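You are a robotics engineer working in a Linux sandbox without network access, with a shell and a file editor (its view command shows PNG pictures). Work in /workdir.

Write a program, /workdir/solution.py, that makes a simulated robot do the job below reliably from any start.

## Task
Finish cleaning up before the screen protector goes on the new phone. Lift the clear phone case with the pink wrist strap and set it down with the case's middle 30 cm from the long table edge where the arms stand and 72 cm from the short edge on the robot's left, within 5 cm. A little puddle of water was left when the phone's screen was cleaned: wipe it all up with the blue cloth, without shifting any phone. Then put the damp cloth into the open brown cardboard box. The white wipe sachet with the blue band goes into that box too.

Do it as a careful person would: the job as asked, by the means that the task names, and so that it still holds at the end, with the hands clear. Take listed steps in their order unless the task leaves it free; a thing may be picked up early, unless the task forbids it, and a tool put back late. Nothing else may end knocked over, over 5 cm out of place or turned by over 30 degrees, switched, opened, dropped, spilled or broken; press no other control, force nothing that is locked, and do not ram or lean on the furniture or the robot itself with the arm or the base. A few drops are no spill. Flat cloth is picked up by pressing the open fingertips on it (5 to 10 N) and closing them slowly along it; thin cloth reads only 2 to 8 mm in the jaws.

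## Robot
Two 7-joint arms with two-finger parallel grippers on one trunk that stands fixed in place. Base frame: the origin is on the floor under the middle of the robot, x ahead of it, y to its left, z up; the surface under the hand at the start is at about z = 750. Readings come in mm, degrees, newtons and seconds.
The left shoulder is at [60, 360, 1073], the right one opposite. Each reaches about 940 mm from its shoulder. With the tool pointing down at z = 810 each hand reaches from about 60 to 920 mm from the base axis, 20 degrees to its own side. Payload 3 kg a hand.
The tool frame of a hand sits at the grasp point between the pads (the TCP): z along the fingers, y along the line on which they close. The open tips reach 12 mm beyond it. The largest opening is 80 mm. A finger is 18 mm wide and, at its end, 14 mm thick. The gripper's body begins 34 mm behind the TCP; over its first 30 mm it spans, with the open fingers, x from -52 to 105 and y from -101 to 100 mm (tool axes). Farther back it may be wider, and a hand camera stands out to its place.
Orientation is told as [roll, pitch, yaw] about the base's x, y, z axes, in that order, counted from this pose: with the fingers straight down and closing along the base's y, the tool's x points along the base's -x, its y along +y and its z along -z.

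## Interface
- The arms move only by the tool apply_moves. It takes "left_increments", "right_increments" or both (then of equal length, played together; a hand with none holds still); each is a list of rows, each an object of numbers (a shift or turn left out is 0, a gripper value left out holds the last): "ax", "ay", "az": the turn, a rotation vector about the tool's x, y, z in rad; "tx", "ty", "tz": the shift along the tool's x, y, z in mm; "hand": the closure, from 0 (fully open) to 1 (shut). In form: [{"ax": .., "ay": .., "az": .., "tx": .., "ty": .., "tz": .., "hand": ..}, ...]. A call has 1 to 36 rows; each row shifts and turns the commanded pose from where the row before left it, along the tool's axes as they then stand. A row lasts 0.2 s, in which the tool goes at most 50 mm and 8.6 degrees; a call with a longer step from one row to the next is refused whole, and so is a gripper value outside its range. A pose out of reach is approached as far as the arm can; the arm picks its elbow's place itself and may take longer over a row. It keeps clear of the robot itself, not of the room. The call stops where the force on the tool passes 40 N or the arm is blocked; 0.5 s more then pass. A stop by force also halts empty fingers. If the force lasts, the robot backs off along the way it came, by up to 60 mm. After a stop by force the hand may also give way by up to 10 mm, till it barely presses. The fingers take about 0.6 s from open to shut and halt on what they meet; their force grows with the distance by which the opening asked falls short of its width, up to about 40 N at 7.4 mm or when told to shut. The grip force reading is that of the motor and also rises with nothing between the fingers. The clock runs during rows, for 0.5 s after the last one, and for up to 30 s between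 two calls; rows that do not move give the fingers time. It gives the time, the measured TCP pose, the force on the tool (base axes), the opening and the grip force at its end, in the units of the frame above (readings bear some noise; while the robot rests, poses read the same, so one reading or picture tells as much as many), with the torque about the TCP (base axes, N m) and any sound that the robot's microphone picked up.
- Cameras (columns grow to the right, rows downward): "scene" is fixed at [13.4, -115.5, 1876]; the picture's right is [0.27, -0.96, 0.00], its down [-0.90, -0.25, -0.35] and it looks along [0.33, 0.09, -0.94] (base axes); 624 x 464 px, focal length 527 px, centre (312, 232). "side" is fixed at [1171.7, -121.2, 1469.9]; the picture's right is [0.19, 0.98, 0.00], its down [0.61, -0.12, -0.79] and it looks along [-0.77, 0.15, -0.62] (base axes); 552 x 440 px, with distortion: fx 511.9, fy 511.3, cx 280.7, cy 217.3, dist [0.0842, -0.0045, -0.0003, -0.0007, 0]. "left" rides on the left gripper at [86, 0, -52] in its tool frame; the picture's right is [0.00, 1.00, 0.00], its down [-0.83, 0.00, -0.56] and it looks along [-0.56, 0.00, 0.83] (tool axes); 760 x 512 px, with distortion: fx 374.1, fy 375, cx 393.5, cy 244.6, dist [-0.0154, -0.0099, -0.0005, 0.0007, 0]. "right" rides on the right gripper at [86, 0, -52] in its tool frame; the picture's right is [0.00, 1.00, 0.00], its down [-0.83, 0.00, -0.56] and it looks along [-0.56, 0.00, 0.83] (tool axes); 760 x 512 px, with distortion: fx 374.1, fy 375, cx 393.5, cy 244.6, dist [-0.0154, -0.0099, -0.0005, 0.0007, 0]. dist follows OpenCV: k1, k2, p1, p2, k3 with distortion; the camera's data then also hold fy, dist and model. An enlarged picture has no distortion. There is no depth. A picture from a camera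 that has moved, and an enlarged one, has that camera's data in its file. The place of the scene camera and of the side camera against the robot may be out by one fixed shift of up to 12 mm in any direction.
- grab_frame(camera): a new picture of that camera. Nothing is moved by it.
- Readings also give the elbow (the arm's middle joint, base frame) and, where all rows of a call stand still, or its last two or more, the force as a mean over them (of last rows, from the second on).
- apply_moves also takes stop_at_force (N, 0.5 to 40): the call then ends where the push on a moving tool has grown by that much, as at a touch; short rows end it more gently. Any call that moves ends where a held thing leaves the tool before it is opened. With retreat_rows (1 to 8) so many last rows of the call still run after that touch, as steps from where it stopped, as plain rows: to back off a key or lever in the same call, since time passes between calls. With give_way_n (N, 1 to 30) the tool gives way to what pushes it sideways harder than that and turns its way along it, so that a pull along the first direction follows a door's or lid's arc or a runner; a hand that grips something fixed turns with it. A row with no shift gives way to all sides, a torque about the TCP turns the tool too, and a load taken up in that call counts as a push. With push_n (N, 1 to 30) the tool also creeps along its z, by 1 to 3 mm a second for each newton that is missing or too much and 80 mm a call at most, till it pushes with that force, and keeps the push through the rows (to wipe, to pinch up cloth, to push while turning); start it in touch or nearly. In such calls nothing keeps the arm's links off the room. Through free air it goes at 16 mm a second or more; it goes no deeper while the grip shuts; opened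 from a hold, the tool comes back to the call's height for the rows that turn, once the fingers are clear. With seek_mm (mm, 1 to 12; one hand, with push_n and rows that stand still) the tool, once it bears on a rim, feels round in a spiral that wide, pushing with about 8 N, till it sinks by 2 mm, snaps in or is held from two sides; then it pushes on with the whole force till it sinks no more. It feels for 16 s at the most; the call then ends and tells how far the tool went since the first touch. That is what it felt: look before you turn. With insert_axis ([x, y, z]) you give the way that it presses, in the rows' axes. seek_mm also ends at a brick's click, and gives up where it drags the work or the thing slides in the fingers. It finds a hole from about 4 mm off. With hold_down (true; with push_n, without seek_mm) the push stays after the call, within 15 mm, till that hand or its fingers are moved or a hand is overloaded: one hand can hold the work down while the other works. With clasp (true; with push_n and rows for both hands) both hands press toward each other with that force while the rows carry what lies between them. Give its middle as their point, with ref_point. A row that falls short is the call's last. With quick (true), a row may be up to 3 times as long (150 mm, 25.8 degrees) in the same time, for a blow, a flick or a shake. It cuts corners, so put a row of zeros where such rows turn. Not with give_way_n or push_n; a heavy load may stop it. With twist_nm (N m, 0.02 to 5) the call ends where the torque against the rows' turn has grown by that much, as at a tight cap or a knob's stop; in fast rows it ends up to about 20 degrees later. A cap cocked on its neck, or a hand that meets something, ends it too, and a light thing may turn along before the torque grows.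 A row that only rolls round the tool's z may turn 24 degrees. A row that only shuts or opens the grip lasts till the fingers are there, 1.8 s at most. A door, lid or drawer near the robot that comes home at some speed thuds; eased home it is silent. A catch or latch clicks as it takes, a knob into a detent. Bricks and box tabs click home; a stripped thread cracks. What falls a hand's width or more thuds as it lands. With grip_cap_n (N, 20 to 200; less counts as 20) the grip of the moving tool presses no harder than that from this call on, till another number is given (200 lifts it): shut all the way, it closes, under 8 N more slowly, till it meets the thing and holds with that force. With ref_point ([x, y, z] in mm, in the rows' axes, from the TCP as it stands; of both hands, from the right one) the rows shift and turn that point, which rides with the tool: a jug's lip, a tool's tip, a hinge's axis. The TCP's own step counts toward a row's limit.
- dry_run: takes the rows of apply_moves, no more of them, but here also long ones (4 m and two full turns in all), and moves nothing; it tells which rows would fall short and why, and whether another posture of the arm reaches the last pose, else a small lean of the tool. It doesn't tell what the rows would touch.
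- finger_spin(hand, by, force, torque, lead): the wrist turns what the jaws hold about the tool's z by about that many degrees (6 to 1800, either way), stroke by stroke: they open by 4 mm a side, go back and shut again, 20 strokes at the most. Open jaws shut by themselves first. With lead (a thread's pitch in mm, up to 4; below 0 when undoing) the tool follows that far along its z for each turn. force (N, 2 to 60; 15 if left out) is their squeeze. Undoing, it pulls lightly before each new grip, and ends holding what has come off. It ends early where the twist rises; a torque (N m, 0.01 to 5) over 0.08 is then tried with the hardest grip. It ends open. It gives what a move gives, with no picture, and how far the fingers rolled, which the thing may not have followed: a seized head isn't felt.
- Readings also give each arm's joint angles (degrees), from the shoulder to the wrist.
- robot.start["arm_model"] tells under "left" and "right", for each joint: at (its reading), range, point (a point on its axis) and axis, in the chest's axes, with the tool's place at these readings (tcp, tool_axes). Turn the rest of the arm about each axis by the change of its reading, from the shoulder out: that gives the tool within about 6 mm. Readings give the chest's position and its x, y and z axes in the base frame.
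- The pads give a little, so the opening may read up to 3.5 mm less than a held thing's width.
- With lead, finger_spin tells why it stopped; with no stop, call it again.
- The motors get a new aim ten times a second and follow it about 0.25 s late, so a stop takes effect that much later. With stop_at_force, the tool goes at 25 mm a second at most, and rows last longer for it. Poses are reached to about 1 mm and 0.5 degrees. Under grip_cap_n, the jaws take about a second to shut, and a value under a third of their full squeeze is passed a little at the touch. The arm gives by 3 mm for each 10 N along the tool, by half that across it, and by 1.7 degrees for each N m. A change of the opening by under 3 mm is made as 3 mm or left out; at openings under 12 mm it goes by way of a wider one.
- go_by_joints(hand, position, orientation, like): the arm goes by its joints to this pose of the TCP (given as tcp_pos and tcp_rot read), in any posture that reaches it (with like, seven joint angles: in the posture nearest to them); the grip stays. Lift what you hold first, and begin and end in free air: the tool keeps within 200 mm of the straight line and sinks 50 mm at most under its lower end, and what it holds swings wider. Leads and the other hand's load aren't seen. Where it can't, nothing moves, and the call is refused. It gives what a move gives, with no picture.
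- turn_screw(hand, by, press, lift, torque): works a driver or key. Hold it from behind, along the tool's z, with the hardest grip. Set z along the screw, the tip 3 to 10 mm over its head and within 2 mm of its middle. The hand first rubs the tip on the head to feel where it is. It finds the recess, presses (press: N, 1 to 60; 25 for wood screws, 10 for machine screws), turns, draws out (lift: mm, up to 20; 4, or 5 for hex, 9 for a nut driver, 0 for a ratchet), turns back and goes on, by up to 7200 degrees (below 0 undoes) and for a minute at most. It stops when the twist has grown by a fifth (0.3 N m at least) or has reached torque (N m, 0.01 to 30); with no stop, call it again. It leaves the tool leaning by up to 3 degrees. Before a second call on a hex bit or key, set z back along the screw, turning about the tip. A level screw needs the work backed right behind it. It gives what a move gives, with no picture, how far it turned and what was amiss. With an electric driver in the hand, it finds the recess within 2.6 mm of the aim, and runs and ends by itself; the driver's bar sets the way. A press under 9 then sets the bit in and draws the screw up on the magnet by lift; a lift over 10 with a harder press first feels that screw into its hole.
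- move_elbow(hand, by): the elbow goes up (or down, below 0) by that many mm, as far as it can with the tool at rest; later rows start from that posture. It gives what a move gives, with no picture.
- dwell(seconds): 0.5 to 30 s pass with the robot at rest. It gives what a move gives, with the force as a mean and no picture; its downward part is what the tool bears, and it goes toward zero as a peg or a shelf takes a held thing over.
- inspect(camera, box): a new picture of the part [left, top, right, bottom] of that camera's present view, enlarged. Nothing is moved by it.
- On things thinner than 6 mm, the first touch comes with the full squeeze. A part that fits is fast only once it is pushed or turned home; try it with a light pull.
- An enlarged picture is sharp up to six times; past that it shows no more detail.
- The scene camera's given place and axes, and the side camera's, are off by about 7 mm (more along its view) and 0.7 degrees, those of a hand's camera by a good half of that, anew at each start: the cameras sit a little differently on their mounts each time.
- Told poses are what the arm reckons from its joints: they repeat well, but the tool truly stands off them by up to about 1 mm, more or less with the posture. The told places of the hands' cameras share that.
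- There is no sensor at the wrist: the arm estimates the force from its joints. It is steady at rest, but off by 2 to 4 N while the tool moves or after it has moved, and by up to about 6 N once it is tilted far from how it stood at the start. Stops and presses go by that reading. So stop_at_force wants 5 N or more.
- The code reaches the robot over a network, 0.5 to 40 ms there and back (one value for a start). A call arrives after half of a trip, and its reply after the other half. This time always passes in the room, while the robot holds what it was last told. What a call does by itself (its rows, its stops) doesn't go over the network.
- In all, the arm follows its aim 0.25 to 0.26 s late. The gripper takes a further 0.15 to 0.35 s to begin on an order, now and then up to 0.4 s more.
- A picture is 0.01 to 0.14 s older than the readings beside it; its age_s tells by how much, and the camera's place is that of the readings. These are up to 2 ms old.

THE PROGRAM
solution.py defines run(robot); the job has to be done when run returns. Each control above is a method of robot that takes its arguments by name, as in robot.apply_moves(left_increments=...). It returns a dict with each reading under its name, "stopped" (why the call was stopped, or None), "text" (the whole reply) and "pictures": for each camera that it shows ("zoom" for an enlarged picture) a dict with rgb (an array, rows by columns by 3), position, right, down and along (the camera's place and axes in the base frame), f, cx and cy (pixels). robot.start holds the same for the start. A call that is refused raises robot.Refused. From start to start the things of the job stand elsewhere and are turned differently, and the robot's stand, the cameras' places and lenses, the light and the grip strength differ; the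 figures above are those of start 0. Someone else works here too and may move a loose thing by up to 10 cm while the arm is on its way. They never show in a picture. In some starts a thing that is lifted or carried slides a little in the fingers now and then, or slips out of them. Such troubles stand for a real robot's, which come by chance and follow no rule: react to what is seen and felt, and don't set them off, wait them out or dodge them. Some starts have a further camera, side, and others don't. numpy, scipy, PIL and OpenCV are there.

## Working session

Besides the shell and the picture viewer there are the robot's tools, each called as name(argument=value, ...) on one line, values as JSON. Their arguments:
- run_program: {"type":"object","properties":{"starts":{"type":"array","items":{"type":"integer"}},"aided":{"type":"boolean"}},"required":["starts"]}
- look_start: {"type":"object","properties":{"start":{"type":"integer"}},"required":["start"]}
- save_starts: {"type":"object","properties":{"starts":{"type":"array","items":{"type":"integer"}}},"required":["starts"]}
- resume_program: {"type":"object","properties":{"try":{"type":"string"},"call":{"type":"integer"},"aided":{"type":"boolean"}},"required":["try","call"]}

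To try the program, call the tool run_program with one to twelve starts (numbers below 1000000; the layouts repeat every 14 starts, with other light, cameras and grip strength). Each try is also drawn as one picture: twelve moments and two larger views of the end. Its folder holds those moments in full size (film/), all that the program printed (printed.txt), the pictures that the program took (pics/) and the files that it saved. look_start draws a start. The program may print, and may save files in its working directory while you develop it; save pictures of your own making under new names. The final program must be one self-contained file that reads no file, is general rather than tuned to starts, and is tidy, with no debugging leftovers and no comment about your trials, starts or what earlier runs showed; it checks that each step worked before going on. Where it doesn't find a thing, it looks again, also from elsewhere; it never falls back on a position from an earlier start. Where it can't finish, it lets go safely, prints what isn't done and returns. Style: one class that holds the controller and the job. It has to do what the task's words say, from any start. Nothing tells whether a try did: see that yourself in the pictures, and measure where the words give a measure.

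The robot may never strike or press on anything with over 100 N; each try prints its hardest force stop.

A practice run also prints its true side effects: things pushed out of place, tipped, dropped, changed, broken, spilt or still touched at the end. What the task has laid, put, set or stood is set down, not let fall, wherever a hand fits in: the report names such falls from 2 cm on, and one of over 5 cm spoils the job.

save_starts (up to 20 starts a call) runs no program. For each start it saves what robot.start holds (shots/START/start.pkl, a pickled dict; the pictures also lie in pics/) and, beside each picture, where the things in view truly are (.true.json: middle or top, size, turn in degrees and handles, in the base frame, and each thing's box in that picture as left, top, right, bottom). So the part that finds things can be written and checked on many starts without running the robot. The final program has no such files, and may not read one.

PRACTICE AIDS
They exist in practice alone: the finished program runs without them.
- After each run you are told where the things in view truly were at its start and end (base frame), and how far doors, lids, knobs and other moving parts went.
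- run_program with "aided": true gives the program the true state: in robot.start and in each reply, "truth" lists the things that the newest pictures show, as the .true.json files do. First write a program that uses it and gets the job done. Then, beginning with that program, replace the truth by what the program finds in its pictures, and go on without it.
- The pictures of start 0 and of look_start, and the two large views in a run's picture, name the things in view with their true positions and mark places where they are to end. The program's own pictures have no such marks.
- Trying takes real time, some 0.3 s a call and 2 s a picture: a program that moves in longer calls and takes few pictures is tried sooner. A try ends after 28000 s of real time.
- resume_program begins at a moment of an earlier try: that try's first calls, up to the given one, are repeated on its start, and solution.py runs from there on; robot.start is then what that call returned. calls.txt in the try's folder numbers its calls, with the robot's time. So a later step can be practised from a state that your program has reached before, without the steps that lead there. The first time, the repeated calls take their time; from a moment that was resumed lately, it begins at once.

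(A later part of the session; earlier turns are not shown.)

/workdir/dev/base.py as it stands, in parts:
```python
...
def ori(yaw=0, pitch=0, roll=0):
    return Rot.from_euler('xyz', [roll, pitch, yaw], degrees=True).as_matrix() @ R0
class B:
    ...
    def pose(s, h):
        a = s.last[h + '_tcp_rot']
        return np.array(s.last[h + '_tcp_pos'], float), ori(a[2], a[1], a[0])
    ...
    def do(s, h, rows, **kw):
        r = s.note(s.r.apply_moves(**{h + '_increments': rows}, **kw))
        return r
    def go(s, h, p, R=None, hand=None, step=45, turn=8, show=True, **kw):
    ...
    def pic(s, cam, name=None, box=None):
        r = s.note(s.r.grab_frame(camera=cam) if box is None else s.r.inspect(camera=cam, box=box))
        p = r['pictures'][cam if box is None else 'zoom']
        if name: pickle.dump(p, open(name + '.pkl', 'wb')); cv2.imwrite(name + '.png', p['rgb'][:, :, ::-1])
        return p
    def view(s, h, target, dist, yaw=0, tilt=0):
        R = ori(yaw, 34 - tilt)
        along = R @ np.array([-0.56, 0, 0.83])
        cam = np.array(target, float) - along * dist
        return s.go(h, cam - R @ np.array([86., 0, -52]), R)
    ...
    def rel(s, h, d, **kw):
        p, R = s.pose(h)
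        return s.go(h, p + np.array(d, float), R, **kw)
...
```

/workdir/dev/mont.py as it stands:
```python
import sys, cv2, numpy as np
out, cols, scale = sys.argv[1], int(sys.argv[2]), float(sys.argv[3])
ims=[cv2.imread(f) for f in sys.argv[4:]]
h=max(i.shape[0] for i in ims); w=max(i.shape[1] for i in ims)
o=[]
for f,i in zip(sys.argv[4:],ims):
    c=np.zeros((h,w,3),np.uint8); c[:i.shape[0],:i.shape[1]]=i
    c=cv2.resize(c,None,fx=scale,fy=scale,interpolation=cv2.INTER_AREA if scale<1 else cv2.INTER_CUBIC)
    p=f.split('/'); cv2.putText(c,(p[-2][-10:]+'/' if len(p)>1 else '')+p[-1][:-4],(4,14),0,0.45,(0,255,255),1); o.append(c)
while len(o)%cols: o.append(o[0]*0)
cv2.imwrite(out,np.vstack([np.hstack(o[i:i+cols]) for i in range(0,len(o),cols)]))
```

```bash
cd /workdir; cat runs/016*/printed.txt | head; python3 dev/mont.py view/a.png 4 0.5 $(for s in 21 22 23 24 25 26 27; do for n in case case_h phone sachet_h0; do echo runs/016_start$s/$n.png; done; done)
```

```text
(no output)
```

View /workdir/view/a.png

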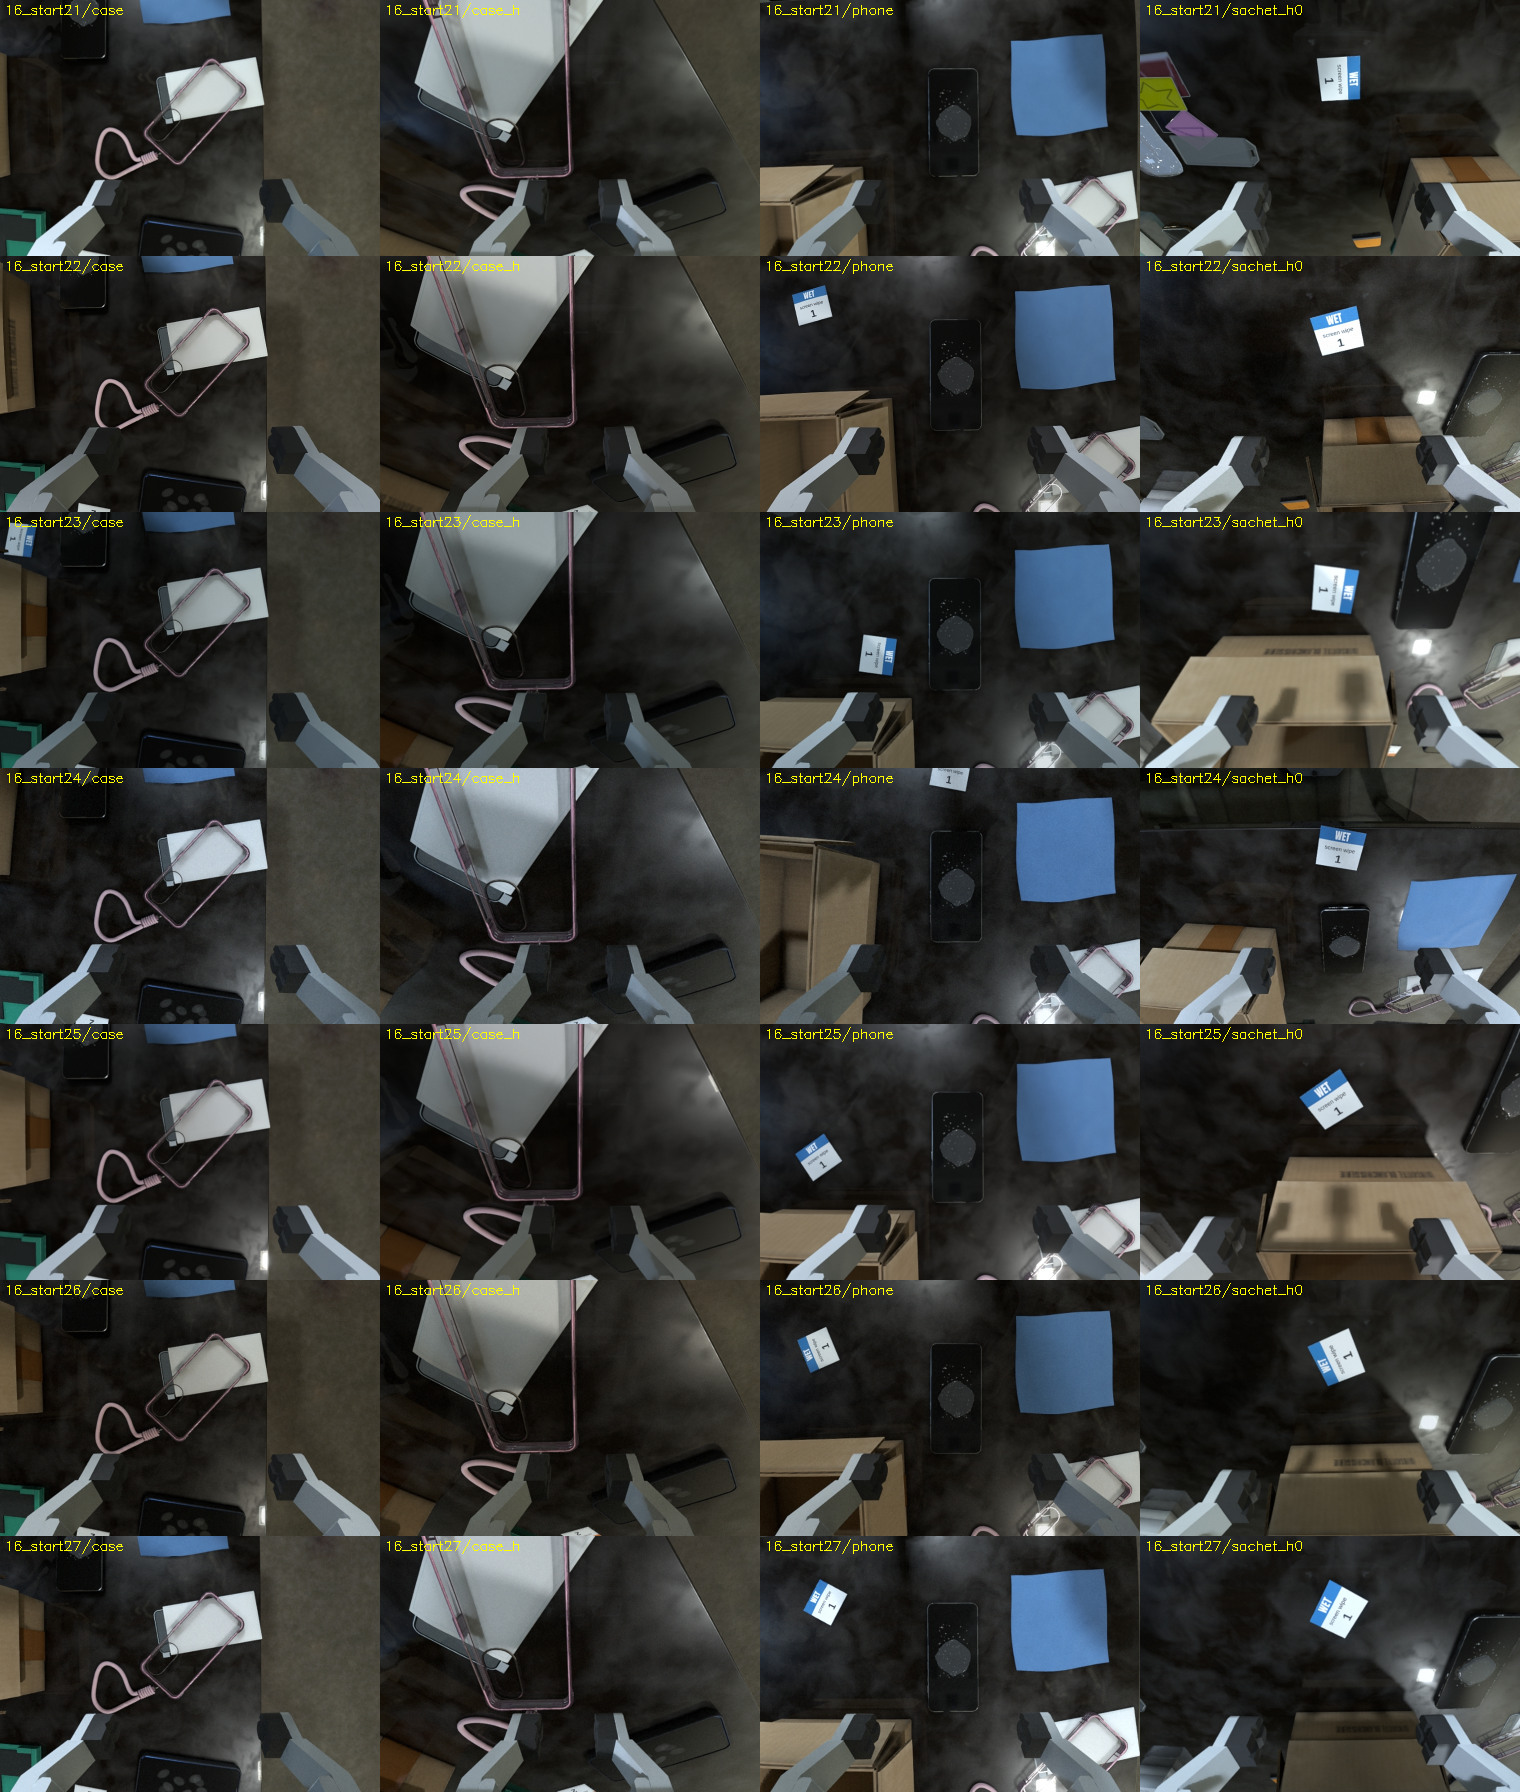

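```bash
cd /workdir; cat > dev/e9.py <<'EOF'
def run(robot):
    b = B(robot); h = 'right'; S = 'wet wipe sachet'
    n = int(os.getcwd().split('start')[-1].split('/')[0]); V = {28: 1, 30: 2, 33: 3, 34: 4}[n]
    def where():
        t = b.truth[S]; p, R = b.pose(h)
        return 'rel %s t%s o%.1f' % (np.round(R.T @ (np.array(t['centre']) - p), 0), t['tilt'], b.last[h + '_opening']) + (' STOP ' + b.last['stopped'][28:60] if b.last['stopped'] else '')
    b.go('left', [450, 400, 1100], ori(0), show=False)
    b.view(h, [330, -200, 750], 400); b.pic(h)
    for k in range(8):
        axis = 90 * (k % 2 == 0); W = 55 if axis == 90 else 50
        for z in ((850, 785, 775, 768, 765) if k == 0 else (770, 765)):
            c = np.array(b.truth[S]['centre']); yaw = (b.truth[S]['yaw'] + axis + 90) % 180 - 90
            b.go(h, np.array([c[0], c[1], z]), ori(yaw), hand=1 - (W + 14) / 80, show=False)
        p, R = b.pose(h); b.go(h, p - [0, 0, 8], R, step=0.5, stop_at_force=5, show=False)
        out = '%d z%.1f F%.0f' % (k, b.last[h + '_tcp_pos'][2], b.last[h + '_contact_force'][2])
        b.do(h, [dict(hand=1.0), {}, {}], grip_cap_n=20); out += ' | ' + where()
        d = np.radians(4)
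        if V in (1, 2): b.do(h, [dict(ay=d, tz=-0.3)] * 5, ref_point=[-9, 0, 12]); out += ' | ' + where()
        if V == 3: b.do(h, [dict(ay=d, tz=-0.2)] * 8, ref_point=[-9, 0, 12]); out += ' | ' + where()
        if V == 4: b.do(h, [dict(ay=d, tz=-0.6)] * 5, ref_point=[-9, 0, 12]); out += ' | ' + where()
        if V == 2:
            b.do(h, [dict(ay=-d)] * 5, ref_point=[-9, 0, 12])
            b.do(h, [dict(ay=-d)] * 4, ref_point=[9, 0, 12]); out += ' | ' + where()
        b.go(h, p + [0, 0, 30], R, step=10, show=False); out += ' |L ' + where()
        if b.last[h + '_opening'] > 40:
            b.do(h, [dict(tz=-40)] * 3 + [dict(ty=40)] * 3 + [dict(ty=-40)] * 3 + [{}] * 6 + [dict(tz=40)] * 3); out += ' |C ' + where()
        print(out)
        if b.last[h + '_opening'] > 40: b.go(h, [330, -260, 769], ori(20 * (k % 3 - 1)), step=30, show=False)
        b.do(h, [dict(hand=1 - (W + 20) / 80)])
EOF
cat dev/base.py dev/e9.py > solution.py
```

```text
(no output)
```

run_program(starts=[28,30,33,34], aided=true)

```text
start 28: the program ran to its end; ended at 120 s after 71 calls; force stops 2, the hardest at 40 N; side effects: none; picture: runs/017_start28/film.png
truly, at the start (base frame, mm): clear phone case middle [572.0, 334.0, 758.0], turned -133.0 degrees; clear middle patch top [500.0, -270.0, 750.0], turned -90.0 degrees; wet wipe sachet middle [282.0, -119.0, 751.0], turned -116.0 degrees; open cardboard box middle [573.0, -20.0, 815.0], turned -90.0 degrees; microfibre cloth middle [344.0, 318.0, 751.0], its own corners [[262.0, 389.0, 751.0], [274.0, 241.0, 751.0], [421.0, 249.0, 751.0], [409.0, 396.0, 751.0]], 100% lying open; paper sleeve middle [534.0, 369.0, 752.0]; screen protector middle [536.0, 354.0, 751.0], turned -170.0 degrees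; backing film middle [540.0, 355.0, 751.0], turned -170.0 degrees; felt squeegee middle [760.0, -185.0, 753.0], turned -78.0 degrees; strap collar middle [647.0, 258.0, 756.0], turned to -0.8 degrees (shut -95.0, open 95.0)
truly, at the end (base frame, mm): clear phone case middle [572.0, 334.0, 758.0], turned -133.0 degrees; clear middle patch top [500.0, -270.0, 750.0], turned -90.0 degrees; wet wipe sachet middle [332.0, -260.0, 751.0], turned -69.0 degrees; open cardboard box middle [573.0, -20.0, 815.0], turned -90.0 degrees; microfibre cloth middle [344.0, 318.0, 751.0], its own corners [[262.0, 389.0, 751.0], [274.0, 241.0, 751.0], [421.0, 249.0, 751.0], [409.0, 396.0, 751.0]], 100% lying open; trapezium card middle [336.0, -491.0, 750.0], turned -85.0 degrees; triangle card middle [420.0, -481.0, 751.0], turned -54.0 degrees; card holder middle [462.0, -457.0, 752.0], turned -92.0 degrees; circle card middle [400.0, -503.0, 750.0], turned -90.0 degrees; star card middle [360.0, -513.0, 751.0], turned -90.0 degrees; clear wrapper middle [433.0, -583.0, 752.0]; paper sleeve middle [534.0, 369.0, 752.0]; screen protector middle [536.0, 354.0, 751.0], turned -170.0 degrees; square card middle [300.0, -608.0, 750.0], turned -80.0 degrees; backing film middle [540.0, 355.0, 751.0], turned -170.0 degrees; strap collar middle [647.0, 258.0, 756.0], turned to -0.8 degrees (shut -95.0, open 95.0)
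truly, parts that move: strap collar turns from -95 (shut) to 95 (open) degrees: -0.8 at the start, -0.8 to -0.8 on the way, -0.8 at the end; new phone power key slides from 0 (shut) to 1 (open) mm: -0 at the start, -0 to -0 on the way, -0 at the end; new phone volume down key slides from 0 (shut) to 1 (open) mm: -0 at the start, -0 to -0 on the way, -0 at the end; new phone volume up key slides from 0 (shut) to 1 (open) mm: -0 at the start, -0 to -0 on the way, -0 at the end
go [ 372.2 -200.  1059.3] -> 2.7 [371.7, -199.2, 1059.2] [-0.1, 34.1, 0.0] F [1.8, 0.3, -0.6] open 80.0 0.1 
0 z762.2 F-1 | rel [ 0.  0. 11.] t0 o54.1 | rel [-0. -0. 10.] t15 o54.1 |L rel [ 1. -0. 10.] t5 o54.1 |C rel [-0.  1. 10.] t5 o54.1
1 z762.4 F1 | rel [-0. -1. 10.] t1 o49.0 | rel [-1. -0. 10.] t15 o49.0 |L rel [-0. -0. 10.] t6 o49.0 |C rel [-1. -1. 10.] t6 o49.0
2 z762.5 F-1 | rel [-0.  0. 12.] t0 o54.1 | rel [ 0.  0. 10.] t15 o54.1 |L rel [ 0.  0. 10.] t4 o54.1 |C rel [ 0.  1. 11.] t5 o54.1
3 z762.3 F-1 | rel [-0. -0. 11.] t2 o49.0 | rel [ 0. -0.  9.] t15 o49.0 |L rel [ 0.  0. 10.] t4 o49.0 |C rel [ 0.  0. 10.] t4 o49.0
4 z797.5 F0 | rel [-1.  0. 46.] t0 o0.0 | rel [-14.   0.  49.] t0 o0.0 |L rel [-1.  0. 85.] t0 o0.0
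5 z798.1 F0 | rel [ 0.  0. 47.] t0 o0.0 | rel [-14.   1.  50.] t0 o0.0 |L rel [ 0.  0. 86.] t0 o0.0
6 z797.3 F-0 | rel [-0.  1. 46.] t0 o0.0 | rel [-13.   1.  49.] t0 o0.0 |L rel [-1.  0. 84.] t0 o0.0
7 z762.5 F-0 | rel [ 1.  0. 10.] t0 o49.0 | rel [ 0.  1. 10.] t15 o49.0 |L rel [ 0. -0. 11.] t5 o49.0 |C rel [-0.  1. 94.] t0 o35.0 STOP ): the held thing left the tool;

start 30: the program ran to its end; ended at 153 s after 92 calls; force stops 0; side effects: none; picture: runs/017_start30/film.png
truly, at the start (base frame, mm): clear phone case middle [572.0, 234.0, 758.0], turned -133.0 degrees; clear middle patch top [500.0, -370.0, 750.0], turned -90.0 degrees; wet wipe sachet middle [335.0, -318.0, 751.0], turned -86.0 degrees; open cardboard box middle [536.0, -150.0, 815.0], turned -175.0 degrees; microfibre cloth middle [344.0, 218.0, 751.0], its own corners [[262.0, 288.0, 751.0], [274.0, 141.0, 751.0], [421.0, 149.0, 751.0], [409.0, 296.0, 751.0]], 100% lying open; strap ring middle [640.0, 175.0, 756.0], turned to 0.1 degrees (shut -55.0, open 105.0); strap collar middle [647.0, 158.0, 756.0], turned to -0.8 degrees (shut -95.0, open 95.0); wrist strap middle [643.0, 103.0, 754.0]; screen protector middle [536.0, 254.0, 751.0], turned -170.0 degrees; backing film middle [540.0, 255.0, 751.0], turned -170.0 degrees; paper sleeve middle [534.0, 269.0, 752.0]; blue phone middle [800.0, 225.0, 755.0], turned -9.0 degrees; silicone phone case middle [800.0, 225.0, 755.0], turned -9.0 degrees; dry wipe sachet middle [835.0, 55.0, 751.0], turned -100.0 degrees
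truly, at the end (base frame, mm): clear phone case middle [572.0, 234.0, 758.0], turned -133.0 degrees; clear middle patch top [500.0, -370.0, 750.0], turned -90.0 degrees; wet wipe sachet middle [331.0, -260.0, 751.0], turned 0.0 degrees; open cardboard box middle [540.0, -147.0, 815.0], turned -175.0 degrees; microfibre cloth middle [344.0, 218.0, 751.0], its own corners [[262.0, 288.0, 751.0], [274.0, 141.0, 751.0], [421.0, 149.0, 751.0], [409.0, 296.0, 751.0]], 100% lying open; new phone middle [400.0, 50.0, 755.0], turned -90.0 degrees; card holder middle [461.0, -557.0, 752.0], turned -92.0 degrees; trapezium card middle [336.0, -591.0, 750.0], turned -86.0 degrees; triangle card middle [419.0, -581.0, 751.0], turned -54.0 degrees; circle card middle [400.0, -603.0, 750.0], turned -90.0 degrees; star card middle [359.0, -613.0, 751.0], turned -90.0 degrees; paper sleeve middle [534.0, 269.0, 752.0]; screen protector middle [536.0, 254.0, 751.0], turned -170.0 degrees; backing film middle [540.0, 255.0, 751.0], turned -170.0 degrees; felt squeegee middle [759.0, -285.0, 753.0], turned -78.0 degrees; clear wrapper middle [433.0, -683.0, 752.0]
truly, parts that move: strap ring turns from -55 (shut) to 105 (open) degrees: 0.1 at the start, 0.1 to 0.1 on the way, 0.1 at the end; strap collar turns from -95 (shut) to 95 (open) degrees: -0.8 at the start, -0.8 to -0.8 on the way, -0.8 at the end; new phone volume up key slides from 0 (shut) to 1 (open) mm: -0 at the start, -0 to -0 on the way, -0 at the end; new phone volume down key slides from 0 (shut) to 1 (open) mm: -0 at the start, -0 to -0 on the way, -0 at the end
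go [ 372.2 -200.  1059.3] -> 3.4 [371.7, -200.4, 1059.9] [-0.2, 33.8, -0.1] F [0.7, 0.3, 0.5] open 80.1 0.0 
0 z762.4 F2 | rel [-0. -0. 10.] t1 o54.0 | rel [ 0.  0. 11.] t17 o54.0 | rel [ 0.  0. 10.] t17 o54.0 |L rel [ 0. -0. 10.] t1 o54.0 |C rel [ 0.  0. 10.] t1 o54.0
1 z762.6 F2 | rel [-0. -0. 11.] t1 o49.2 | rel [-1.  0. 11.] t15 o49.2 | rel [-0. -0. 10.] t15 o49.2 |L rel [-1.  1. 10.] t0 o49.2 |C rel [-0. -0.  9.] t1 o49.2
2 z762.3 F2 | rel [ 0. -1. 10.] t1 o54.3 | rel [ 1. -0. 10.] t18 o54.0 | rel [ 0. -1. 10.] t16 o54.0 |L rel [ 1. -1. 10.] t0 o54.0 |C rel [ -0.  -1. 133.] t0 o30.9 STOP ): the held thing left the tool;
3 z762.4 F2 | rel [-0. -0. 10.] t1 o49.2 | rel [ 0.  0. 10.] t15 o49.2 | rel [ 0.  1. 10.] t15 o49.2 |L rel [ 0. -0. 10.] t0 o49.2 |C rel [ 0. -0. 10.] t0 o49.2
4 z762.5 F2 | rel [ 0.  0. 10.] t0 o54.0 | rel [ 1. -1. 11.] t18 o54.0 | rel [ 0. -0. 11.] t16 o54.0 |L rel [ 1.  0. 11.] t1 o54.0 |C rel [ 0.  0. 10.] t0 o54.0
5 z762.5 F3 | rel [ 0. -0. 10.] t1 o49.2 | rel [ 0. -0. 10.] t16 o49.2 | rel [-0. -0. 10.] t17 o49.2 |L rel [ 0. -0. 10.] t1 o49.2 |C rel [  1.  23. 163.] t0 o36.9 STOP d): the held thing left the tool
6 z762.3 F2 | rel [ 1. -1. 10.] t0 o54.0 | rel [ 1. -1. 11.] t17 o54.0 | rel [ 1. -1. 10.] t16 o54.0 |L rel [ 1. -0. 10.] t0 o54.0 |C rel [ 1. -0. 10.] t0 o54.0
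7 z762.3 F2 | rel [-0. -0. 11.] t1 o49.2 | rel [ 0.  0. 10.] t16 o49.2 | rel [ 0. -0. 10.] t15 o49.2 |L rel [-0.  0. 10.] t1 o49.2 |C rel [-0. -0. 10.] t1 o49.2

start 33: the program ran to its end; ended at 152 s after 76 calls; force stops 0; side effects: none; picture: runs/017_start33/film.png
truly, at the start (base frame, mm): clear phone case middle [622.0, 334.0, 758.0], turned -133.0 degrees; clear middle patch top [550.0, -270.0, 750.0], turned -90.0 degrees; wet wipe sachet middle [362.0, -218.0, 751.0], turned 89.0 degrees; open cardboard box middle [661.0, 21.0, 815.0], turned -93.0 degrees; microfibre cloth middle [394.0, 318.0, 751.0], its own corners [[312.0, 388.0, 751.0], [324.0, 241.0, 751.0], [471.0, 249.0, 751.0], [459.0, 396.0, 751.0]], 100% lying open; paper sleeve middle [584.0, 369.0, 752.0]; screen protector middle [586.0, 354.0, 751.0], turned -170.0 degrees; backing film middle [590.0, 355.0, 751.0], turned -170.0 degrees; new phone middle [450.0, 150.0, 755.0], turned -90.0 degrees; strap collar middle [697.0, 258.0, 756.0], turned to -0.8 degrees (shut -95.0, open 95.0); new phone volume up key middle [498.0, 112.0, 756.0], slid to -0.0 (shut 0.0, open 1.0); new phone volume down key middle [483.0, 112.0, 756.0], slid to -0.0 (shut 0.0, open 1.0); wrist strap middle [693.0, 203.0, 754.0]; new phone power key middle [462.0, 112.0, 756.0], slid to -0.0 (shut 0.0, open 1.0)
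truly, at the end (base frame, mm): clear phone case middle [622.0, 334.0, 758.0], turned -133.0 degrees; clear middle patch top [550.0, -270.0, 750.0], turned -90.0 degrees; wet wipe sachet middle [331.0, -259.0, 751.0], turned 179.0 degrees; open cardboard box middle [661.0, 21.0, 815.0], turned -93.0 degrees; microfibre cloth middle [394.0, 318.0, 751.0], its own corners [[312.0, 388.0, 751.0], [324.0, 241.0, 751.0], [471.0, 249.0, 751.0], [459.0, 396.0, 751.0]], 100% lying open; trapezium card middle [386.0, -491.0, 750.0], turned -86.0 degrees; triangle card middle [469.0, -481.0, 751.0], turned -54.0 degrees; star card middle [409.0, -513.0, 751.0], turned -90.0 degrees; card holder middle [511.0, -457.0, 752.0], turned -92.0 degrees; circle card middle [450.0, -503.0, 750.0], turned -90.0 degrees; square card middle [350.0, -608.0, 750.0], turned -80.0 degrees; clear wrapper middle [483.0, -583.0, 752.0]; paper sleeve middle [584.0, 369.0, 752.0]; screen protector middle [586.0, 354.0, 751.0], turned -170.0 degrees; backing film middle [590.0, 355.0, 751.0], turned -170.0 degrees; new phone middle [450.0, 150.0, 755.0], turned -90.0 degrees
truly, parts that move: strap collar turns from -95 (shut) to 95 (open) degrees: -0.8 at the start, -0.8 to -0.8 on the way, -0.8 at the end; new phone volume up key slides from 0 (shut) to 1 (open) mm: -0 at the start, -0 to -0 on the way, -0 at the end; new phone volume down key slides from 0 (shut) to 1 (open) mm: -0 at the start, -0 to -0 on the way, -0 at the end; new phone power key slides from 0 (shut) to 1 (open) mm: -0 at the start, -0 to -0 on the way, -0 at the end
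go [ 372.2 -200.  1059.3] -> 2.5 [372.1, -199.5, 1060.2] [0.1, 33.8, 0.1] F [1.4, 1.6, 0.5] open 80.0 0.1 
0 z762.4 F2 | rel [-0. -0. 10.] t1 o54.2 | rel [ 0. -0.  9.] t24 o54.2 |L rel [-0.  1. 10.] t8 o54.2 |C rel [ 1.  1. 10.] t8 o54.2
1 z762.3 F-0 | rel [-1. -1. 10.] t1 o49.0 | rel [-1. -0.  9.] t22 o49.0 |L rel [-1. -0.  9.] t10 o49.0 |C rel [-1. -1.  9.] t10 o49.0
2 z762.4 F1 | rel [-0.  0. 10.] t1 o54.2 | rel [-0. -0.  9.] t22 o54.2 |L rel [-0.  1. 10.] t12 o54.2 |C rel [ 0. -0.  9.] t12 o54.2
3 z762.6 F2 | rel [-0. -0. 11.] t1 o49.0 | rel [ 0.  0. 10.] t21 o49.0 |L rel [1. 0. 9.] t10 o49.0 |C rel [ 0.  0. 10.] t10 o49.0
4 z762.5 F1 | rel [  2. -13.  13.] t9 o27.9 | rel [ -0. -16.  20.] t0 o0.0 |L rel [  1. -17.  43.] t0 o0.0
5 z762.3 F2 | rel [ 0.  0. 10.] t1 o49.0 | rel [ 1. -0. 10.] t23 o49.0 |L rel [ 1.  0. 10.] t9 o49.0 |C rel [ 0.  0. 10.] t9 o49.0
6 z762.4 F2 | rel [ 0. -0. 10.] t1 o54.2 | rel [ 1.  1. 10.] t23 o54.2 |L rel [ 1. -0. 10.] t9 o54.2 |C rel [ 1. -0. 10.] t9 o54.2
7 z762.4 F2 | rel [ 0.  0. 10.] t1 o49.0 | rel [ 0.  0. 10.] t22 o49.0 |L rel [ 0. -0.  9.] t10 o49.0 |C rel [-0. -1. 10.] t11 o49.0

start 34: the program ran to its end; ended at 145 s after 76 calls; force stops 1, the hardest at 40 N; side effects: none; picture: runs/017_start34/film.png
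truly, at the start (base frame, mm): clear phone case middle [572.0, 334.0, 758.0], turned -133.0 degrees; clear middle patch top [500.0, -270.0, 750.0], turned -90.0 degrees; wet wipe sachet middle [348.0, -186.0, 751.0], turned -109.0 degrees; open cardboard box middle [561.0, -24.0, 815.0], turned -12.0 degrees; microfibre cloth middle [344.0, 318.0, 751.0], its own corners [[262.0, 388.0, 751.0], [274.0, 241.0, 751.0], [421.0, 249.0, 751.0], [409.0, 396.0, 751.0]], 100% lying open; screen protector middle [536.0, 354.0, 751.0], turned -170.0 degrees; backing film middle [540.0, 355.0, 751.0], turned -170.0 degrees; paper sleeve middle [534.0, 369.0, 752.0]; felt squeegee middle [759.0, -185.0, 753.0], turned -78.0 degrees; new phone middle [400.0, 150.0, 755.0], turned -90.0 degrees; strap ring middle [640.0, 275.0, 756.0], turned to 0.1 degrees (shut -55.0, open 105.0); fitting tray middle [785.0, -20.0, 756.0], turned -2.0 degrees; strap collar middle [647.0, 258.0, 756.0], turned to -0.8 degrees (shut -95.0, open 95.0)
truly, at the end (base frame, mm): clear phone case middle [572.0, 334.0, 758.0], turned -133.0 degrees; clear middle patch top [500.0, -270.0, 750.0], turned -90.0 degrees; wet wipe sachet middle [330.0, -260.0, 751.0], turned 0.0 degrees; open cardboard box middle [561.0, -24.0, 815.0], turned -12.0 degrees; microfibre cloth middle [344.0, 318.0, 751.0], its own corners [[262.0, 388.0, 751.0], [274.0, 241.0, 751.0], [421.0, 249.0, 751.0], [409.0, 396.0, 751.0]], 100% lying open; trapezium card middle [336.0, -491.0, 750.0], turned -86.0 degrees; triangle card middle [419.0, -481.0, 751.0], turned -54.0 degrees; card holder middle [461.0, -457.0, 752.0], turned -92.0 degrees; circle card middle [400.0, -503.0, 750.0], turned -90.0 degrees; star card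 middle [359.0, -513.0, 751.0], turned -90.0 degrees; clear wrapper middle [433.0, -583.0, 752.0]; square card middle [300.0, -608.0, 750.0], turned -80.0 degrees; paper sleeve middle [534.0, 369.0, 752.0]; screen protector middle [536.0, 354.0, 751.0], turned -170.0 degrees; backing film middle [540.0, 355.0, 751.0], turned -170.0 degrees; new phone middle [400.0, 150.0, 755.0], turned -90.0 degrees
truly, parts that move: strap ring turns from -55 (shut) to 105 (open) degrees: 0.1 at the start, 0.1 to 0.1 on the way, 0.1 at the end; strap collar turns from -95 (shut) to 95 (open) degrees: -0.8 at the start, -0.8 to -0.8 on the way, -0.8 at the end; new phone power key slides from 0 (shut) to 1 (open) mm: -0 at the start, -0 to -0 on the way, -0 at the end; new phone volume down key slides from 0 (shut) to 1 (open) mm: -0 at the start, -0 to -0 on the way, -0 at the end; new phone volume up key slides from 0 (shut) to 1 (open) mm: -0 at the start, -0 to -0 on the way, -0 at the end
go [ 372.2 -200.  1059.3] -> 3.6 [372.0, -199.5, 1059.8] [-0.1, 33.9, -0.2] F [1.5, -1.4, 0.7] open 80.0 0.0 
0 z762.3 F1 | rel [-1.  0. 11.] t0 o57.0 STOP ): the force on the tool passed  | rel [-2.  0. 17.] t0 o57.0 |L rel [ 1. -1. 45.] t0 o57.0 |C rel [-0. -1. 44.] t0 o57.0
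1 z762.7 F1 | rel [ 0. -0. 12.] t0 o49.0 | rel [ 0. -0. 11.] t17 o49.0 |L rel [-0. -0. 11.] t3 o49.0 |C rel [ 0.  0. 11.] t2 o49.0
2 z762.6 F1 | rel [-1.  0. 11.] t2 o54.0 | rel [-1.  0. 10.] t18 o54.0 |L rel [-1.  0. 10.] t3 o54.0 |C rel [-1.  0. 10.] t3 o54.0
3 z762.5 F1 | rel [-0. -1. 11.] t0 o49.0 | rel [ 0. -0. 10.] t16 o49.0 |L rel [-0.  0. 11.] t4 o49.0 |C rel [-0.  0. 11.] t4 o49.0
4 z762.4 F1 | rel [ 1. -6. 14.] t0 o37.1 STOP ): the held thing left the tool; | rel [-0. -7. 20.] t0 o0.3 |L rel [-0. -5. 44.] t0 o0.3
5 z762.2 F2 | rel [-1.  0. 10.] t1 o49.0 | rel [-1. -0. 11.] t17 o49.0 |L rel [-0. -0. 10.] t2 o49.0 |C rel [-1. -0. 10.] t3 o49.0
6 z762.3 F1 | rel [-0. -0. 10.] t1 o54.0 | rel [-0.  0. 11.] t19 o54.0 |L rel [ 0. -0. 10.] t1 o54.0 |C rel [ 0.  0. 10.] t1 o54.0
7 z762.3 F2 | rel [ 0.  0. 10.] t1 o49.0 | rel [-0. -1. 11.] t17 o49.0 |L rel [-0.  0. 11.] t2 o49.0 |C rel [ 0.  0. 10.] t2 o49.0
```

```bash
cd /workdir; cat > dev/e10.py <<'EOF'
def run(robot):
    b = B(robot); h = 'right'; S = 'wet wipe sachet'
    n = int(os.getcwd().split('start')[-1].split('/')[0]); V = {33: 1, 34: 2, 47: 3}[n]
    def cen(): return np.array(b.truth[S]['centre'])
    def stop(): return ' STOP ' + b.last['stopped'][28:60] if b.last['stopped'] and 'as much as' not in b.last['stopped'] else ''
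    b.go('left', [450, 400, 1100], ori(0), show=False)
    b.view(h, [330, -200, 750], 400); b.pic(h)
    for z in (850, 790, 785, 780): b.go(h, [*cen()[:2], z], ori(0), show=False)
    E = np.array([9., 0, 12])
    if V == 1: trials = [(-16, off, dep, op) for off, dep, op in [(0, 2.5, 0), (10, 2.5, 0), (18, 2.5, 0), (18, 4, 0), (10, 4, 0), (18, 1, 0), (18, 2.5, 20), (10, 2.5, 20), (20, 2.5, 30), (20, 1, 30)]]
    if V == 2: trials = [(l, off, dep, op) for l, off, dep, op in [(0, 0, 2.5, 0), (0, 15, 2.5, 0), (0, 25, 2.5, 0), (0, 25, 1, 0), (-8, 10, 2.5, 0), (-8, 18, 2.5, 0), (-8, 18, 4, 0), (0, 25, 2.5, 25), (0, 25, 1, 25), (0, 15, 4, 0)]]
    if V == 3: trials = [(-16, 15, 0, 80), (-16, 20, 0, 80), (0, 25, 0, 80), (0, 20, 0, 80), (-16, 10, 0, 80), (-16, 10, 0, 80), (0, 15, 0, 80), (0, 15, 0, 80), (-8, 15, 0, 80), (-8, 20, 0, 80)]
    for k, (lean, off, dep, op) in enumerate(trials):
        c = cen(); ay = b.truth[S]['yaw']
        sgn = 1 if c[0] > 335 else -1
        yaw = ((ay + 45) % 90 - 45)
        mis = [0, 0, 0, 0, 25, 40, 25, 40, 15, 0][k] if V == 3 else 0
        yaw += -np.sign(yaw + .01) * mis
        if sgn < 0: yaw += 90
        R = ori(yaw, lean); u = np.array([np.cos(np.radians(yaw)), np.sin(np.radians(yaw)), 0])
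        tip = c - off * u
        base = tip - (R @ E if lean else R @ [0, 0, 12]); base[2] -= 1
        b.go(h, base + [0, 0, 20], R, hand=1 - op / 80, turn=6, show=False); b.do(h, [dict(hand=1 - op / 80)])
        b.go(h, base + [0, 0, 7], R, step=6, show=False)
        b.go(h, base - [0, 0, 3], R, step=0.5, stop_at_force=5, show=False)
        p, _ = b.pose(h)
        out = '%d %s tipz%.1f F%.0f' % (k, (lean, off, dep, op, mis), p[2] - base[2], b.last[h + '_contact_force'][2]) + stop()
        if op == 80:
            b.do(h, [dict(hand=1.0), {}, {}], grip_cap_n=20); out += ' o%.0f d%s' % (b.last[h + '_opening'], (cen() - c)[:2] @ u) + stop(); p = p + [0, 0, 0.5]
        else:
            p = p - [0, 0, dep]; b.go(h, p, R, step=1, show=False); out += ' F%.0f' % b.last[h + '_contact_force'][2] + stop()
        b.go(h, p - 45 * u, R, step=5, show=False)
        out += ' moved %.0f side %.0f turn %.0f F%s' % (-(cen() - c) @ u, np.cross(u, cen() - c)[2], b.truth[S]['yaw'] - ay, np.round(b.last[h + '_contact_force'])) + stop()
        print(out)
        if op == 80: b.do(h, [dict(hand=0)])
        b.rel(h, [0, 0, 20], step=10, show=False)
EOF
cat dev/base.py dev/e10.py > solution.py; sed -i 's/sgn = 1 if c\[0\] > 335 else -1/sgn = 1/; s/if sgn < 0: yaw += 90/yaw += [0, 90, 180, 90, 0, 180, 0, 180, 0, 180][k] if False else (180 if c[0] < 335 else 0)/' solution.py; grep -n "yaw += " solution.py
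```

```text
94:        yaw += -np.sign(yaw + .01) * mis
95:        yaw += [0, 90, 180, 90, 0, 180, 0, 180, 0, 180][k] if False else (180 if c[0] < 335 else 0)
```

```bash
cd /workdir; python3 - <<'EOF'
s=open('dev/e10.py').read()
s=s.replace("        if sgn < 0: yaw += 90\n","        if sgn < 0: yaw += 165 if False else 180\n        y0 = b.last[h + '_tcp_rot'][2]; y0 += 360 * (y0 < -100)\n        if abs(yaw - y0) > 100: b.go(h, [c[0], c[1], 800], ori((yaw + y0) / 2), show=False)\n")
s=s.replace("sgn = 1 if c[0] > 335 else -1","sgn = 1 if c[0] > 325 else -1")
s=s.replace("    for z in (850, 790, 785, 780)","    for z in (850, 790, 785, 780)")
open('dev/e10.py','w').write(s)
EOF
cat dev/base.py dev/e10.py > solution.py; sed -i 's/{33: 1, 34: 2, 47: 3}/{33: 1, 61: 2, 47: 3}/' solution.py
```

```text
(no output)
```

run_program(starts=[33,47,61], aided=true)

```text
start 33: the program ran to its end; ended at 130 s after 81 calls; force stops 1, the hardest at 40 N; side effects: none; picture: runs/018_start33/film.png
truly, at the start (base frame, mm): clear phone case middle [622.0, 334.0, 758.0], turned -133.0 degrees; clear middle patch top [550.0, -270.0, 750.0], turned -90.0 degrees; wet wipe sachet middle [362.0, -218.0, 751.0], turned 89.0 degrees; open cardboard box middle [661.0, 21.0, 815.0], turned -93.0 degrees; microfibre cloth middle [394.0, 318.0, 751.0], its own corners [[312.0, 388.0, 751.0], [324.0, 241.0, 751.0], [471.0, 249.0, 751.0], [459.0, 396.0, 751.0]], 100% lying open; paper sleeve middle [584.0, 369.0, 752.0]; screen protector middle [586.0, 354.0, 751.0], turned -170.0 degrees; backing film middle [590.0, 355.0, 751.0], turned -170.0 degrees; new phone middle [450.0, 150.0, 755.0], turned -90.0 degrees; strap collar middle [697.0, 258.0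, 756.0], turned to -0.8 degrees (shut -95.0, open 95.0); new phone volume up key middle [498.0, 112.0, 756.0], slid to -0.0 (shut 0.0, open 1.0); new phone volume down key middle [483.0, 112.0, 756.0], slid to -0.0 (shut 0.0, open 1.0); wrist strap middle [693.0, 203.0, 754.0]; new phone power key middle [462.0, 112.0, 756.0], slid to -0.0 (shut 0.0, open 1.0)
truly, at the end (base frame, mm): clear phone case middle [622.0, 334.0, 758.0], turned -133.0 degrees; clear middle patch top [550.0, -270.0, 750.0], turned -90.0 degrees; wet wipe sachet middle [361.0, -215.0, 751.0], turned 82.0 degrees; open cardboard box middle [661.0, 21.0, 815.0], turned -93.0 degrees; microfibre cloth middle [394.0, 318.0, 751.0], its own corners [[312.0, 388.0, 751.0], [324.0, 241.0, 751.0], [471.0, 249.0, 751.0], [459.0, 396.0, 751.0]], 100% lying open; trapezium card middle [386.0, -491.0, 750.0], turned -86.0 degrees; triangle card middle [469.0, -481.0, 751.0], turned -54.0 degrees; star card middle [409.0, -513.0, 751.0], turned -90.0 degrees; card holder middle [511.0, -457.0, 752.0], turned -92.0 degrees; circle card middle [450.0, -503.0, 750.0], turned -90.0 degrees; paper sleeve middle [584.0, 369.0, 752.0]; screen protector middle [586.0, 354.0, 751.0], turned -170.0 degrees; backing film middle [590.0, 355.0, 751.0], turned -170.0 degrees; new phone middle [450.0, 150.0, 755.0], turned -90.0 degrees; square card middle [350.0, -608.0, 750.0], turned -80.0 degrees; clear wrapper middle [483.0, -583.0, 752.0]
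truly, parts that move: strap collar turns from -95 (shut) to 95 (open) degrees: -0.8 at the start, -0.8 to -0.8 on the way, -0.8 at the end; new phone volume up key slides from 0 (shut) to 1 (open) mm: -0 at the start, -0 to -0 on the way, -0 at the end; new phone volume down key slides from 0 (shut) to 1 (open) mm: -0 at the start, -0 to -0 on the way, -0 at the end; new phone power key slides from 0 (shut) to 1 (open) mm: -0 at the start, -0 to -0 on the way, -0 at the end
go [ 372.2 -200.  1059.3] -> 2.5 [371.9, -199.4, 1059.2] [0.0, 34.0, 0.1] F [1.6, 1.5, 1.0] open 80.0 0.1 
0 (-16, 0, 2.5, 0, 0) tipz2.8 F1 F7 moved 39 side 1 turn 0 F[ 8.  0. 15.]
1 (-16, 10, 2.5, 0, 0) tipz2.6 F2 F9 moved 43 side -1 turn -1 F[-8.  0. 20.]
2 (-16, 18, 2.5, 0, 0) tipz3.0 F1 F7 moved 3 side -0 turn 0 F[ 9. -2. 10.]
3 (-16, 18, 4, 0, 0) tipz2.6 F-0 F12 moved 1 side 1 turn -1 F[14. -3. 15.]
4 (-16, 10, 4, 0, 0) tipz2.8 F1 F12 moved 40 side 1 turn 0 F[10.  0. 19.]
5 (-16, 18, 1, 0, 0) tipz2.7 F3 F4 moved 1 side -0 turn -2 F[ 1.  2. -0.]
6 (-16, 18, 2.5, 20, 0) tipz2.7 F2 F7 moved 1 side -1 turn -1 F[1. 0. 2.] STOP ): the force on the tool passed 
7 (-16, 10, 2.5, 20, 0) tipz2.8 F3 F8 moved 43 side -2 turn 0 F[-9.  1. 18.]
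8 (-16, 20, 2.5, 30, 0) tipz2.2 F1 F7 moved 2 side 1 turn 1 F[10. -1. 10.]
9 (-16, 20, 1, 30, 0) tipz2.0 F2 F4 moved 1 side -1 turn -3 F[ 2. -0.  1.]

start 47: the program crashed; ended at 16 s after 12 calls; force stops 1, the hardest at 40 N; side effects: wet wipe is still touched; picture: runs/018_start47/film.png
truly, at the start (base frame, mm): clear phone case middle [622.0, 334.0, 758.0], turned -133.0 degrees; clear middle patch top [550.0, -270.0, 750.0], turned -90.0 degrees; wet wipe sachet middle [362.0, -218.0, 751.0], turned 89.0 degrees; open cardboard box middle [661.0, 21.0, 815.0], turned -93.0 degrees; microfibre cloth middle [394.0, 318.0, 751.0], its own corners [[312.0, 388.0, 751.0], [324.0, 241.0, 751.0], [471.0, 249.0, 751.0], [459.0, 396.0, 751.0]], 100% lying open; felt squeegee middle [809.0, -185.0, 753.0], turned -78.0 degrees; paper sleeve middle [584.0, 369.0, 752.0]; screen protector middle [586.0, 354.0, 751.0], turned -170.0 degrees; backing film middle [590.0, 355.0, 751.0], turned -170.0 degrees; fitting tray middle [835.0, -20.0, 756.0], turned -2.0 degrees
truly, at the end (base frame, mm): clear phone case middle [622.0, 334.0, 758.0], turned -133.0 degrees; clear middle patch top [550.0, -270.0, 750.0], turned -90.0 degrees; wet wipe sachet middle [362.0, -218.0, 752.0], turned 89.0 degrees; open cardboard box middle [661.0, 21.0, 815.0], turned -93.0 degrees; microfibre cloth middle [394.0, 318.0, 751.0], its own corners [[312.0, 388.0, 751.0], [324.0, 241.0, 751.0], [471.0, 249.0, 751.0], [459.0, 396.0, 751.0]], 100% lying open; trapezium card middle [386.0, -491.0, 750.0], turned -86.0 degrees; triangle card middle [469.0, -481.0, 751.0], turned -54.0 degrees; card holder middle [511.0, -457.0, 752.0], turned -92.0 degrees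; star card middle [409.0, -513.0, 751.0], turned -90.0 degrees; circle card middle [450.0, -503.0, 750.0], turned -90.0 degrees; paper sleeve middle [584.0, 369.0, 752.0]; screen protector middle [586.0, 354.0, 751.0], turned -170.0 degrees; backing film middle [590.0, 355.0, 751.0], turned -170.0 degrees; new phone middle [450.0, 150.0, 755.0], turned -90.0 degrees; clear wrapper middle [483.0, -583.0, 752.0]; square card middle [350.0, -608.0, 750.0], turned -80.0 degrees
truly, parts that move: strap ring turns from -55 (shut) to 105 (open) degrees: 0.1 at the start, 0.1 to 0.1 on the way, 0.1 at the end; strap collar turns from -95 (shut) to 95 (open) degrees: -0.8 at the start, -0.8 to -0.8 on the way, -0.8 at the end; new phone power key slides from 0 (shut) to 1 (open) mm: -0 at the start, -0 to -0 on the way, -0 at the end; new phone volume down key slides from 0 (shut) to 1 (open) mm: -0 at the start, -0 to -0 on the way, -0 at the end; new phone volume up key slides from 0 (shut) to 1 (open) mm: -0 at the start, -0 to -0 on the way, -0 at the end
go [ 372.2 -200.  1059.3] -> 3.1 [371.8, -199.9, 1060.1] [-0.2, 33.9, -0.1] F [0.5, 0.8, 0.2] open 79.9 0.0 
Traceback (most recent call last):
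  File "solution.py", line 107, in run
    b.do(h, [dict(hand=1.0), {}, {}], grip_cap_n=20); out += ' o%.0f d%s' % (b.last[h + '_opening'], (cen() - c)[:2] @ u) + stop(); p = p + [0, 0, 0.5]
                                                                                                     ~~~~~~~~~~~~~~~~^~~
ValueError: matmul: Input operand 1 has a mismatch in its core dimension 0, with gufunc signature (n?,k),(k,m?)->(n?,m?) (size 3 is different from 2)

start 61: the program ran to its end; ended at 140 s after 83 calls; force stops 1, the hardest at 40 N; side effects: none; picture: runs/018_start61/film.png
truly, at the start (base frame, mm): clear phone case middle [622.0, 334.0, 758.0], turned -133.0 degrees; clear middle patch top [550.0, -270.0, 750.0], turned -90.0 degrees; wet wipe sachet middle [362.0, -218.0, 751.0], turned 89.0 degrees; open cardboard box middle [661.0, 21.0, 815.0], turned -93.0 degrees; microfibre cloth middle [394.0, 318.0, 751.0], its own corners [[312.0, 389.0, 751.0], [324.0, 241.0, 751.0], [471.0, 249.0, 751.0], [459.0, 396.0, 751.0]], 100% lying open; screen protector middle [586.0, 354.0, 751.0], turned -170.0 degrees; paper sleeve middle [584.0, 369.0, 752.0]; backing film middle [590.0, 355.0, 751.0], turned -170.0 degrees; strap collar middle [697.0, 258.0, 756.0], turned to -0.8 degrees (shut -95.0, open 95.0); new phone volume up key middle [498.0, 112.0, 756.0], slid to -0.0 (shut 0.0, open 1.0); new phone volume down key middle [483.0, 112.0, 756.0], slid to -0.0 (shut 0.0, open 1.0); new phone power key middle [462.0, 112.0, 756.0], slid to -0.0 (shut 0.0, open 1.0); felt squeegee middle [810.0, -185.0, 753.0], turned -78.0 degrees; wrist strap middle [693.0, 203.0, 754.0]
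truly, at the end (base frame, mm): clear phone case middle [622.0, 334.0, 758.0], turned -133.0 degrees; clear middle patch top [550.0, -270.0, 750.0], turned -90.0 degrees; wet wipe sachet middle [310.0, -223.0, 751.0], turned 86.0 degrees; open cardboard box middle [661.0, 21.0, 815.0], turned -93.0 degrees; microfibre cloth middle [394.0, 318.0, 751.0], its own corners [[312.0, 389.0, 751.0], [324.0, 241.0, 751.0], [471.0, 249.0, 751.0], [459.0, 396.0, 751.0]], 100% lying open; trapezium card middle [386.0, -491.0, 750.0], turned -85.0 degrees; triangle card middle [470.0, -481.0, 751.0], turned -54.0 degrees; star card middle [410.0, -513.0, 751.0], turned -90.0 degrees; circle card middle [450.0, -503.0, 750.0], turned -90.0 degrees; card holder middle [512.0, -457.0, 752.0], turned -92.0 degrees; paper sleeve middle [584.0, 369.0, 752.0]; screen protector middle [586.0, 354.0, 751.0], turned -170.0 degrees; backing film middle [590.0, 355.0, 751.0], turned -170.0 degrees; square card middle [350.0, -608.0, 750.0], turned -80.0 degrees; new phone middle [450.0, 150.0, 755.0], turned -90.0 degrees; clear wrapper middle [483.0, -583.0, 752.0]
truly, parts that move: strap collar turns from -95 (shut) to 95 (open) degrees: -0.8 at the start, -0.8 to -0.8 on the way, -0.8 at the end; new phone volume up key slides from 0 (shut) to 1 (open) mm: -0 at the start, -0 to -0 on the way, -0 at the end; new phone volume down key slides from 0 (shut) to 1 (open) mm: -0 at the start, -0 to -0 on the way, -0 at the end; new phone power key slides from 0 (shut) to 1 (open) mm: -0 at the start, -0 to -0 on the way, -0 at the end
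go [ 372.2 -200.  1059.3] -> 3.6 [371.7, -200.2, 1059.6] [0.2, 33.7, -0.1] F [0.9, 0.1, 0.6] open 79.9 0.0 
0 (0, 0, 2.5, 0, 0) tipz3.0 F1 F5 moved 38 side 1 turn 0 F[ 5.  0. 12.]
1 (0, 15, 2.5, 0, 0) tipz3.1 F1 F8 moved 43 side -2 turn 0 F[-8.  2. 20.]
2 (0, 25, 2.5, 0, 0) tipz3.1 F-0 F5 moved 7 side -0 turn -1 F[ 1.  1. -0.] STOP ): the force on the tool passed 
3 (0, 25, 1, 0, 0) tipz3.0 F1 F3 moved 5 side 1 turn 1 F[-1.  0. -0.]
4 (-8, 10, 2.5, 0, 0) tipz3.2 F-1 F7 moved 40 side 0 turn -1 F[ 6.  1. 14.]
5 (-8, 18, 2.5, 0, 0) tipz3.1 F2 F8 moved 29 side 2 turn 9 F[-9.  2. 14.]
6 (-8, 18, 4, 0, 0) tipz3.2 F0 F12 moved 30 side -2 turn -8 F[ 8.  1. 13.]
7 (0, 25, 2.5, 25, 0) tipz3.3 F2 F7 moved 44 side 0 turn 0 F[-6.  0. 16.]
8 (0, 25, 1, 25, 0) tipz3.1 F1 F4 moved 3 side -0 turn -2 F[-0.  0.  0.]
9 (0, 15, 4, 0, 0) tipz3.1 F3 F16 moved 40 side 0 turn 0 F[10.  1. 25.]
```

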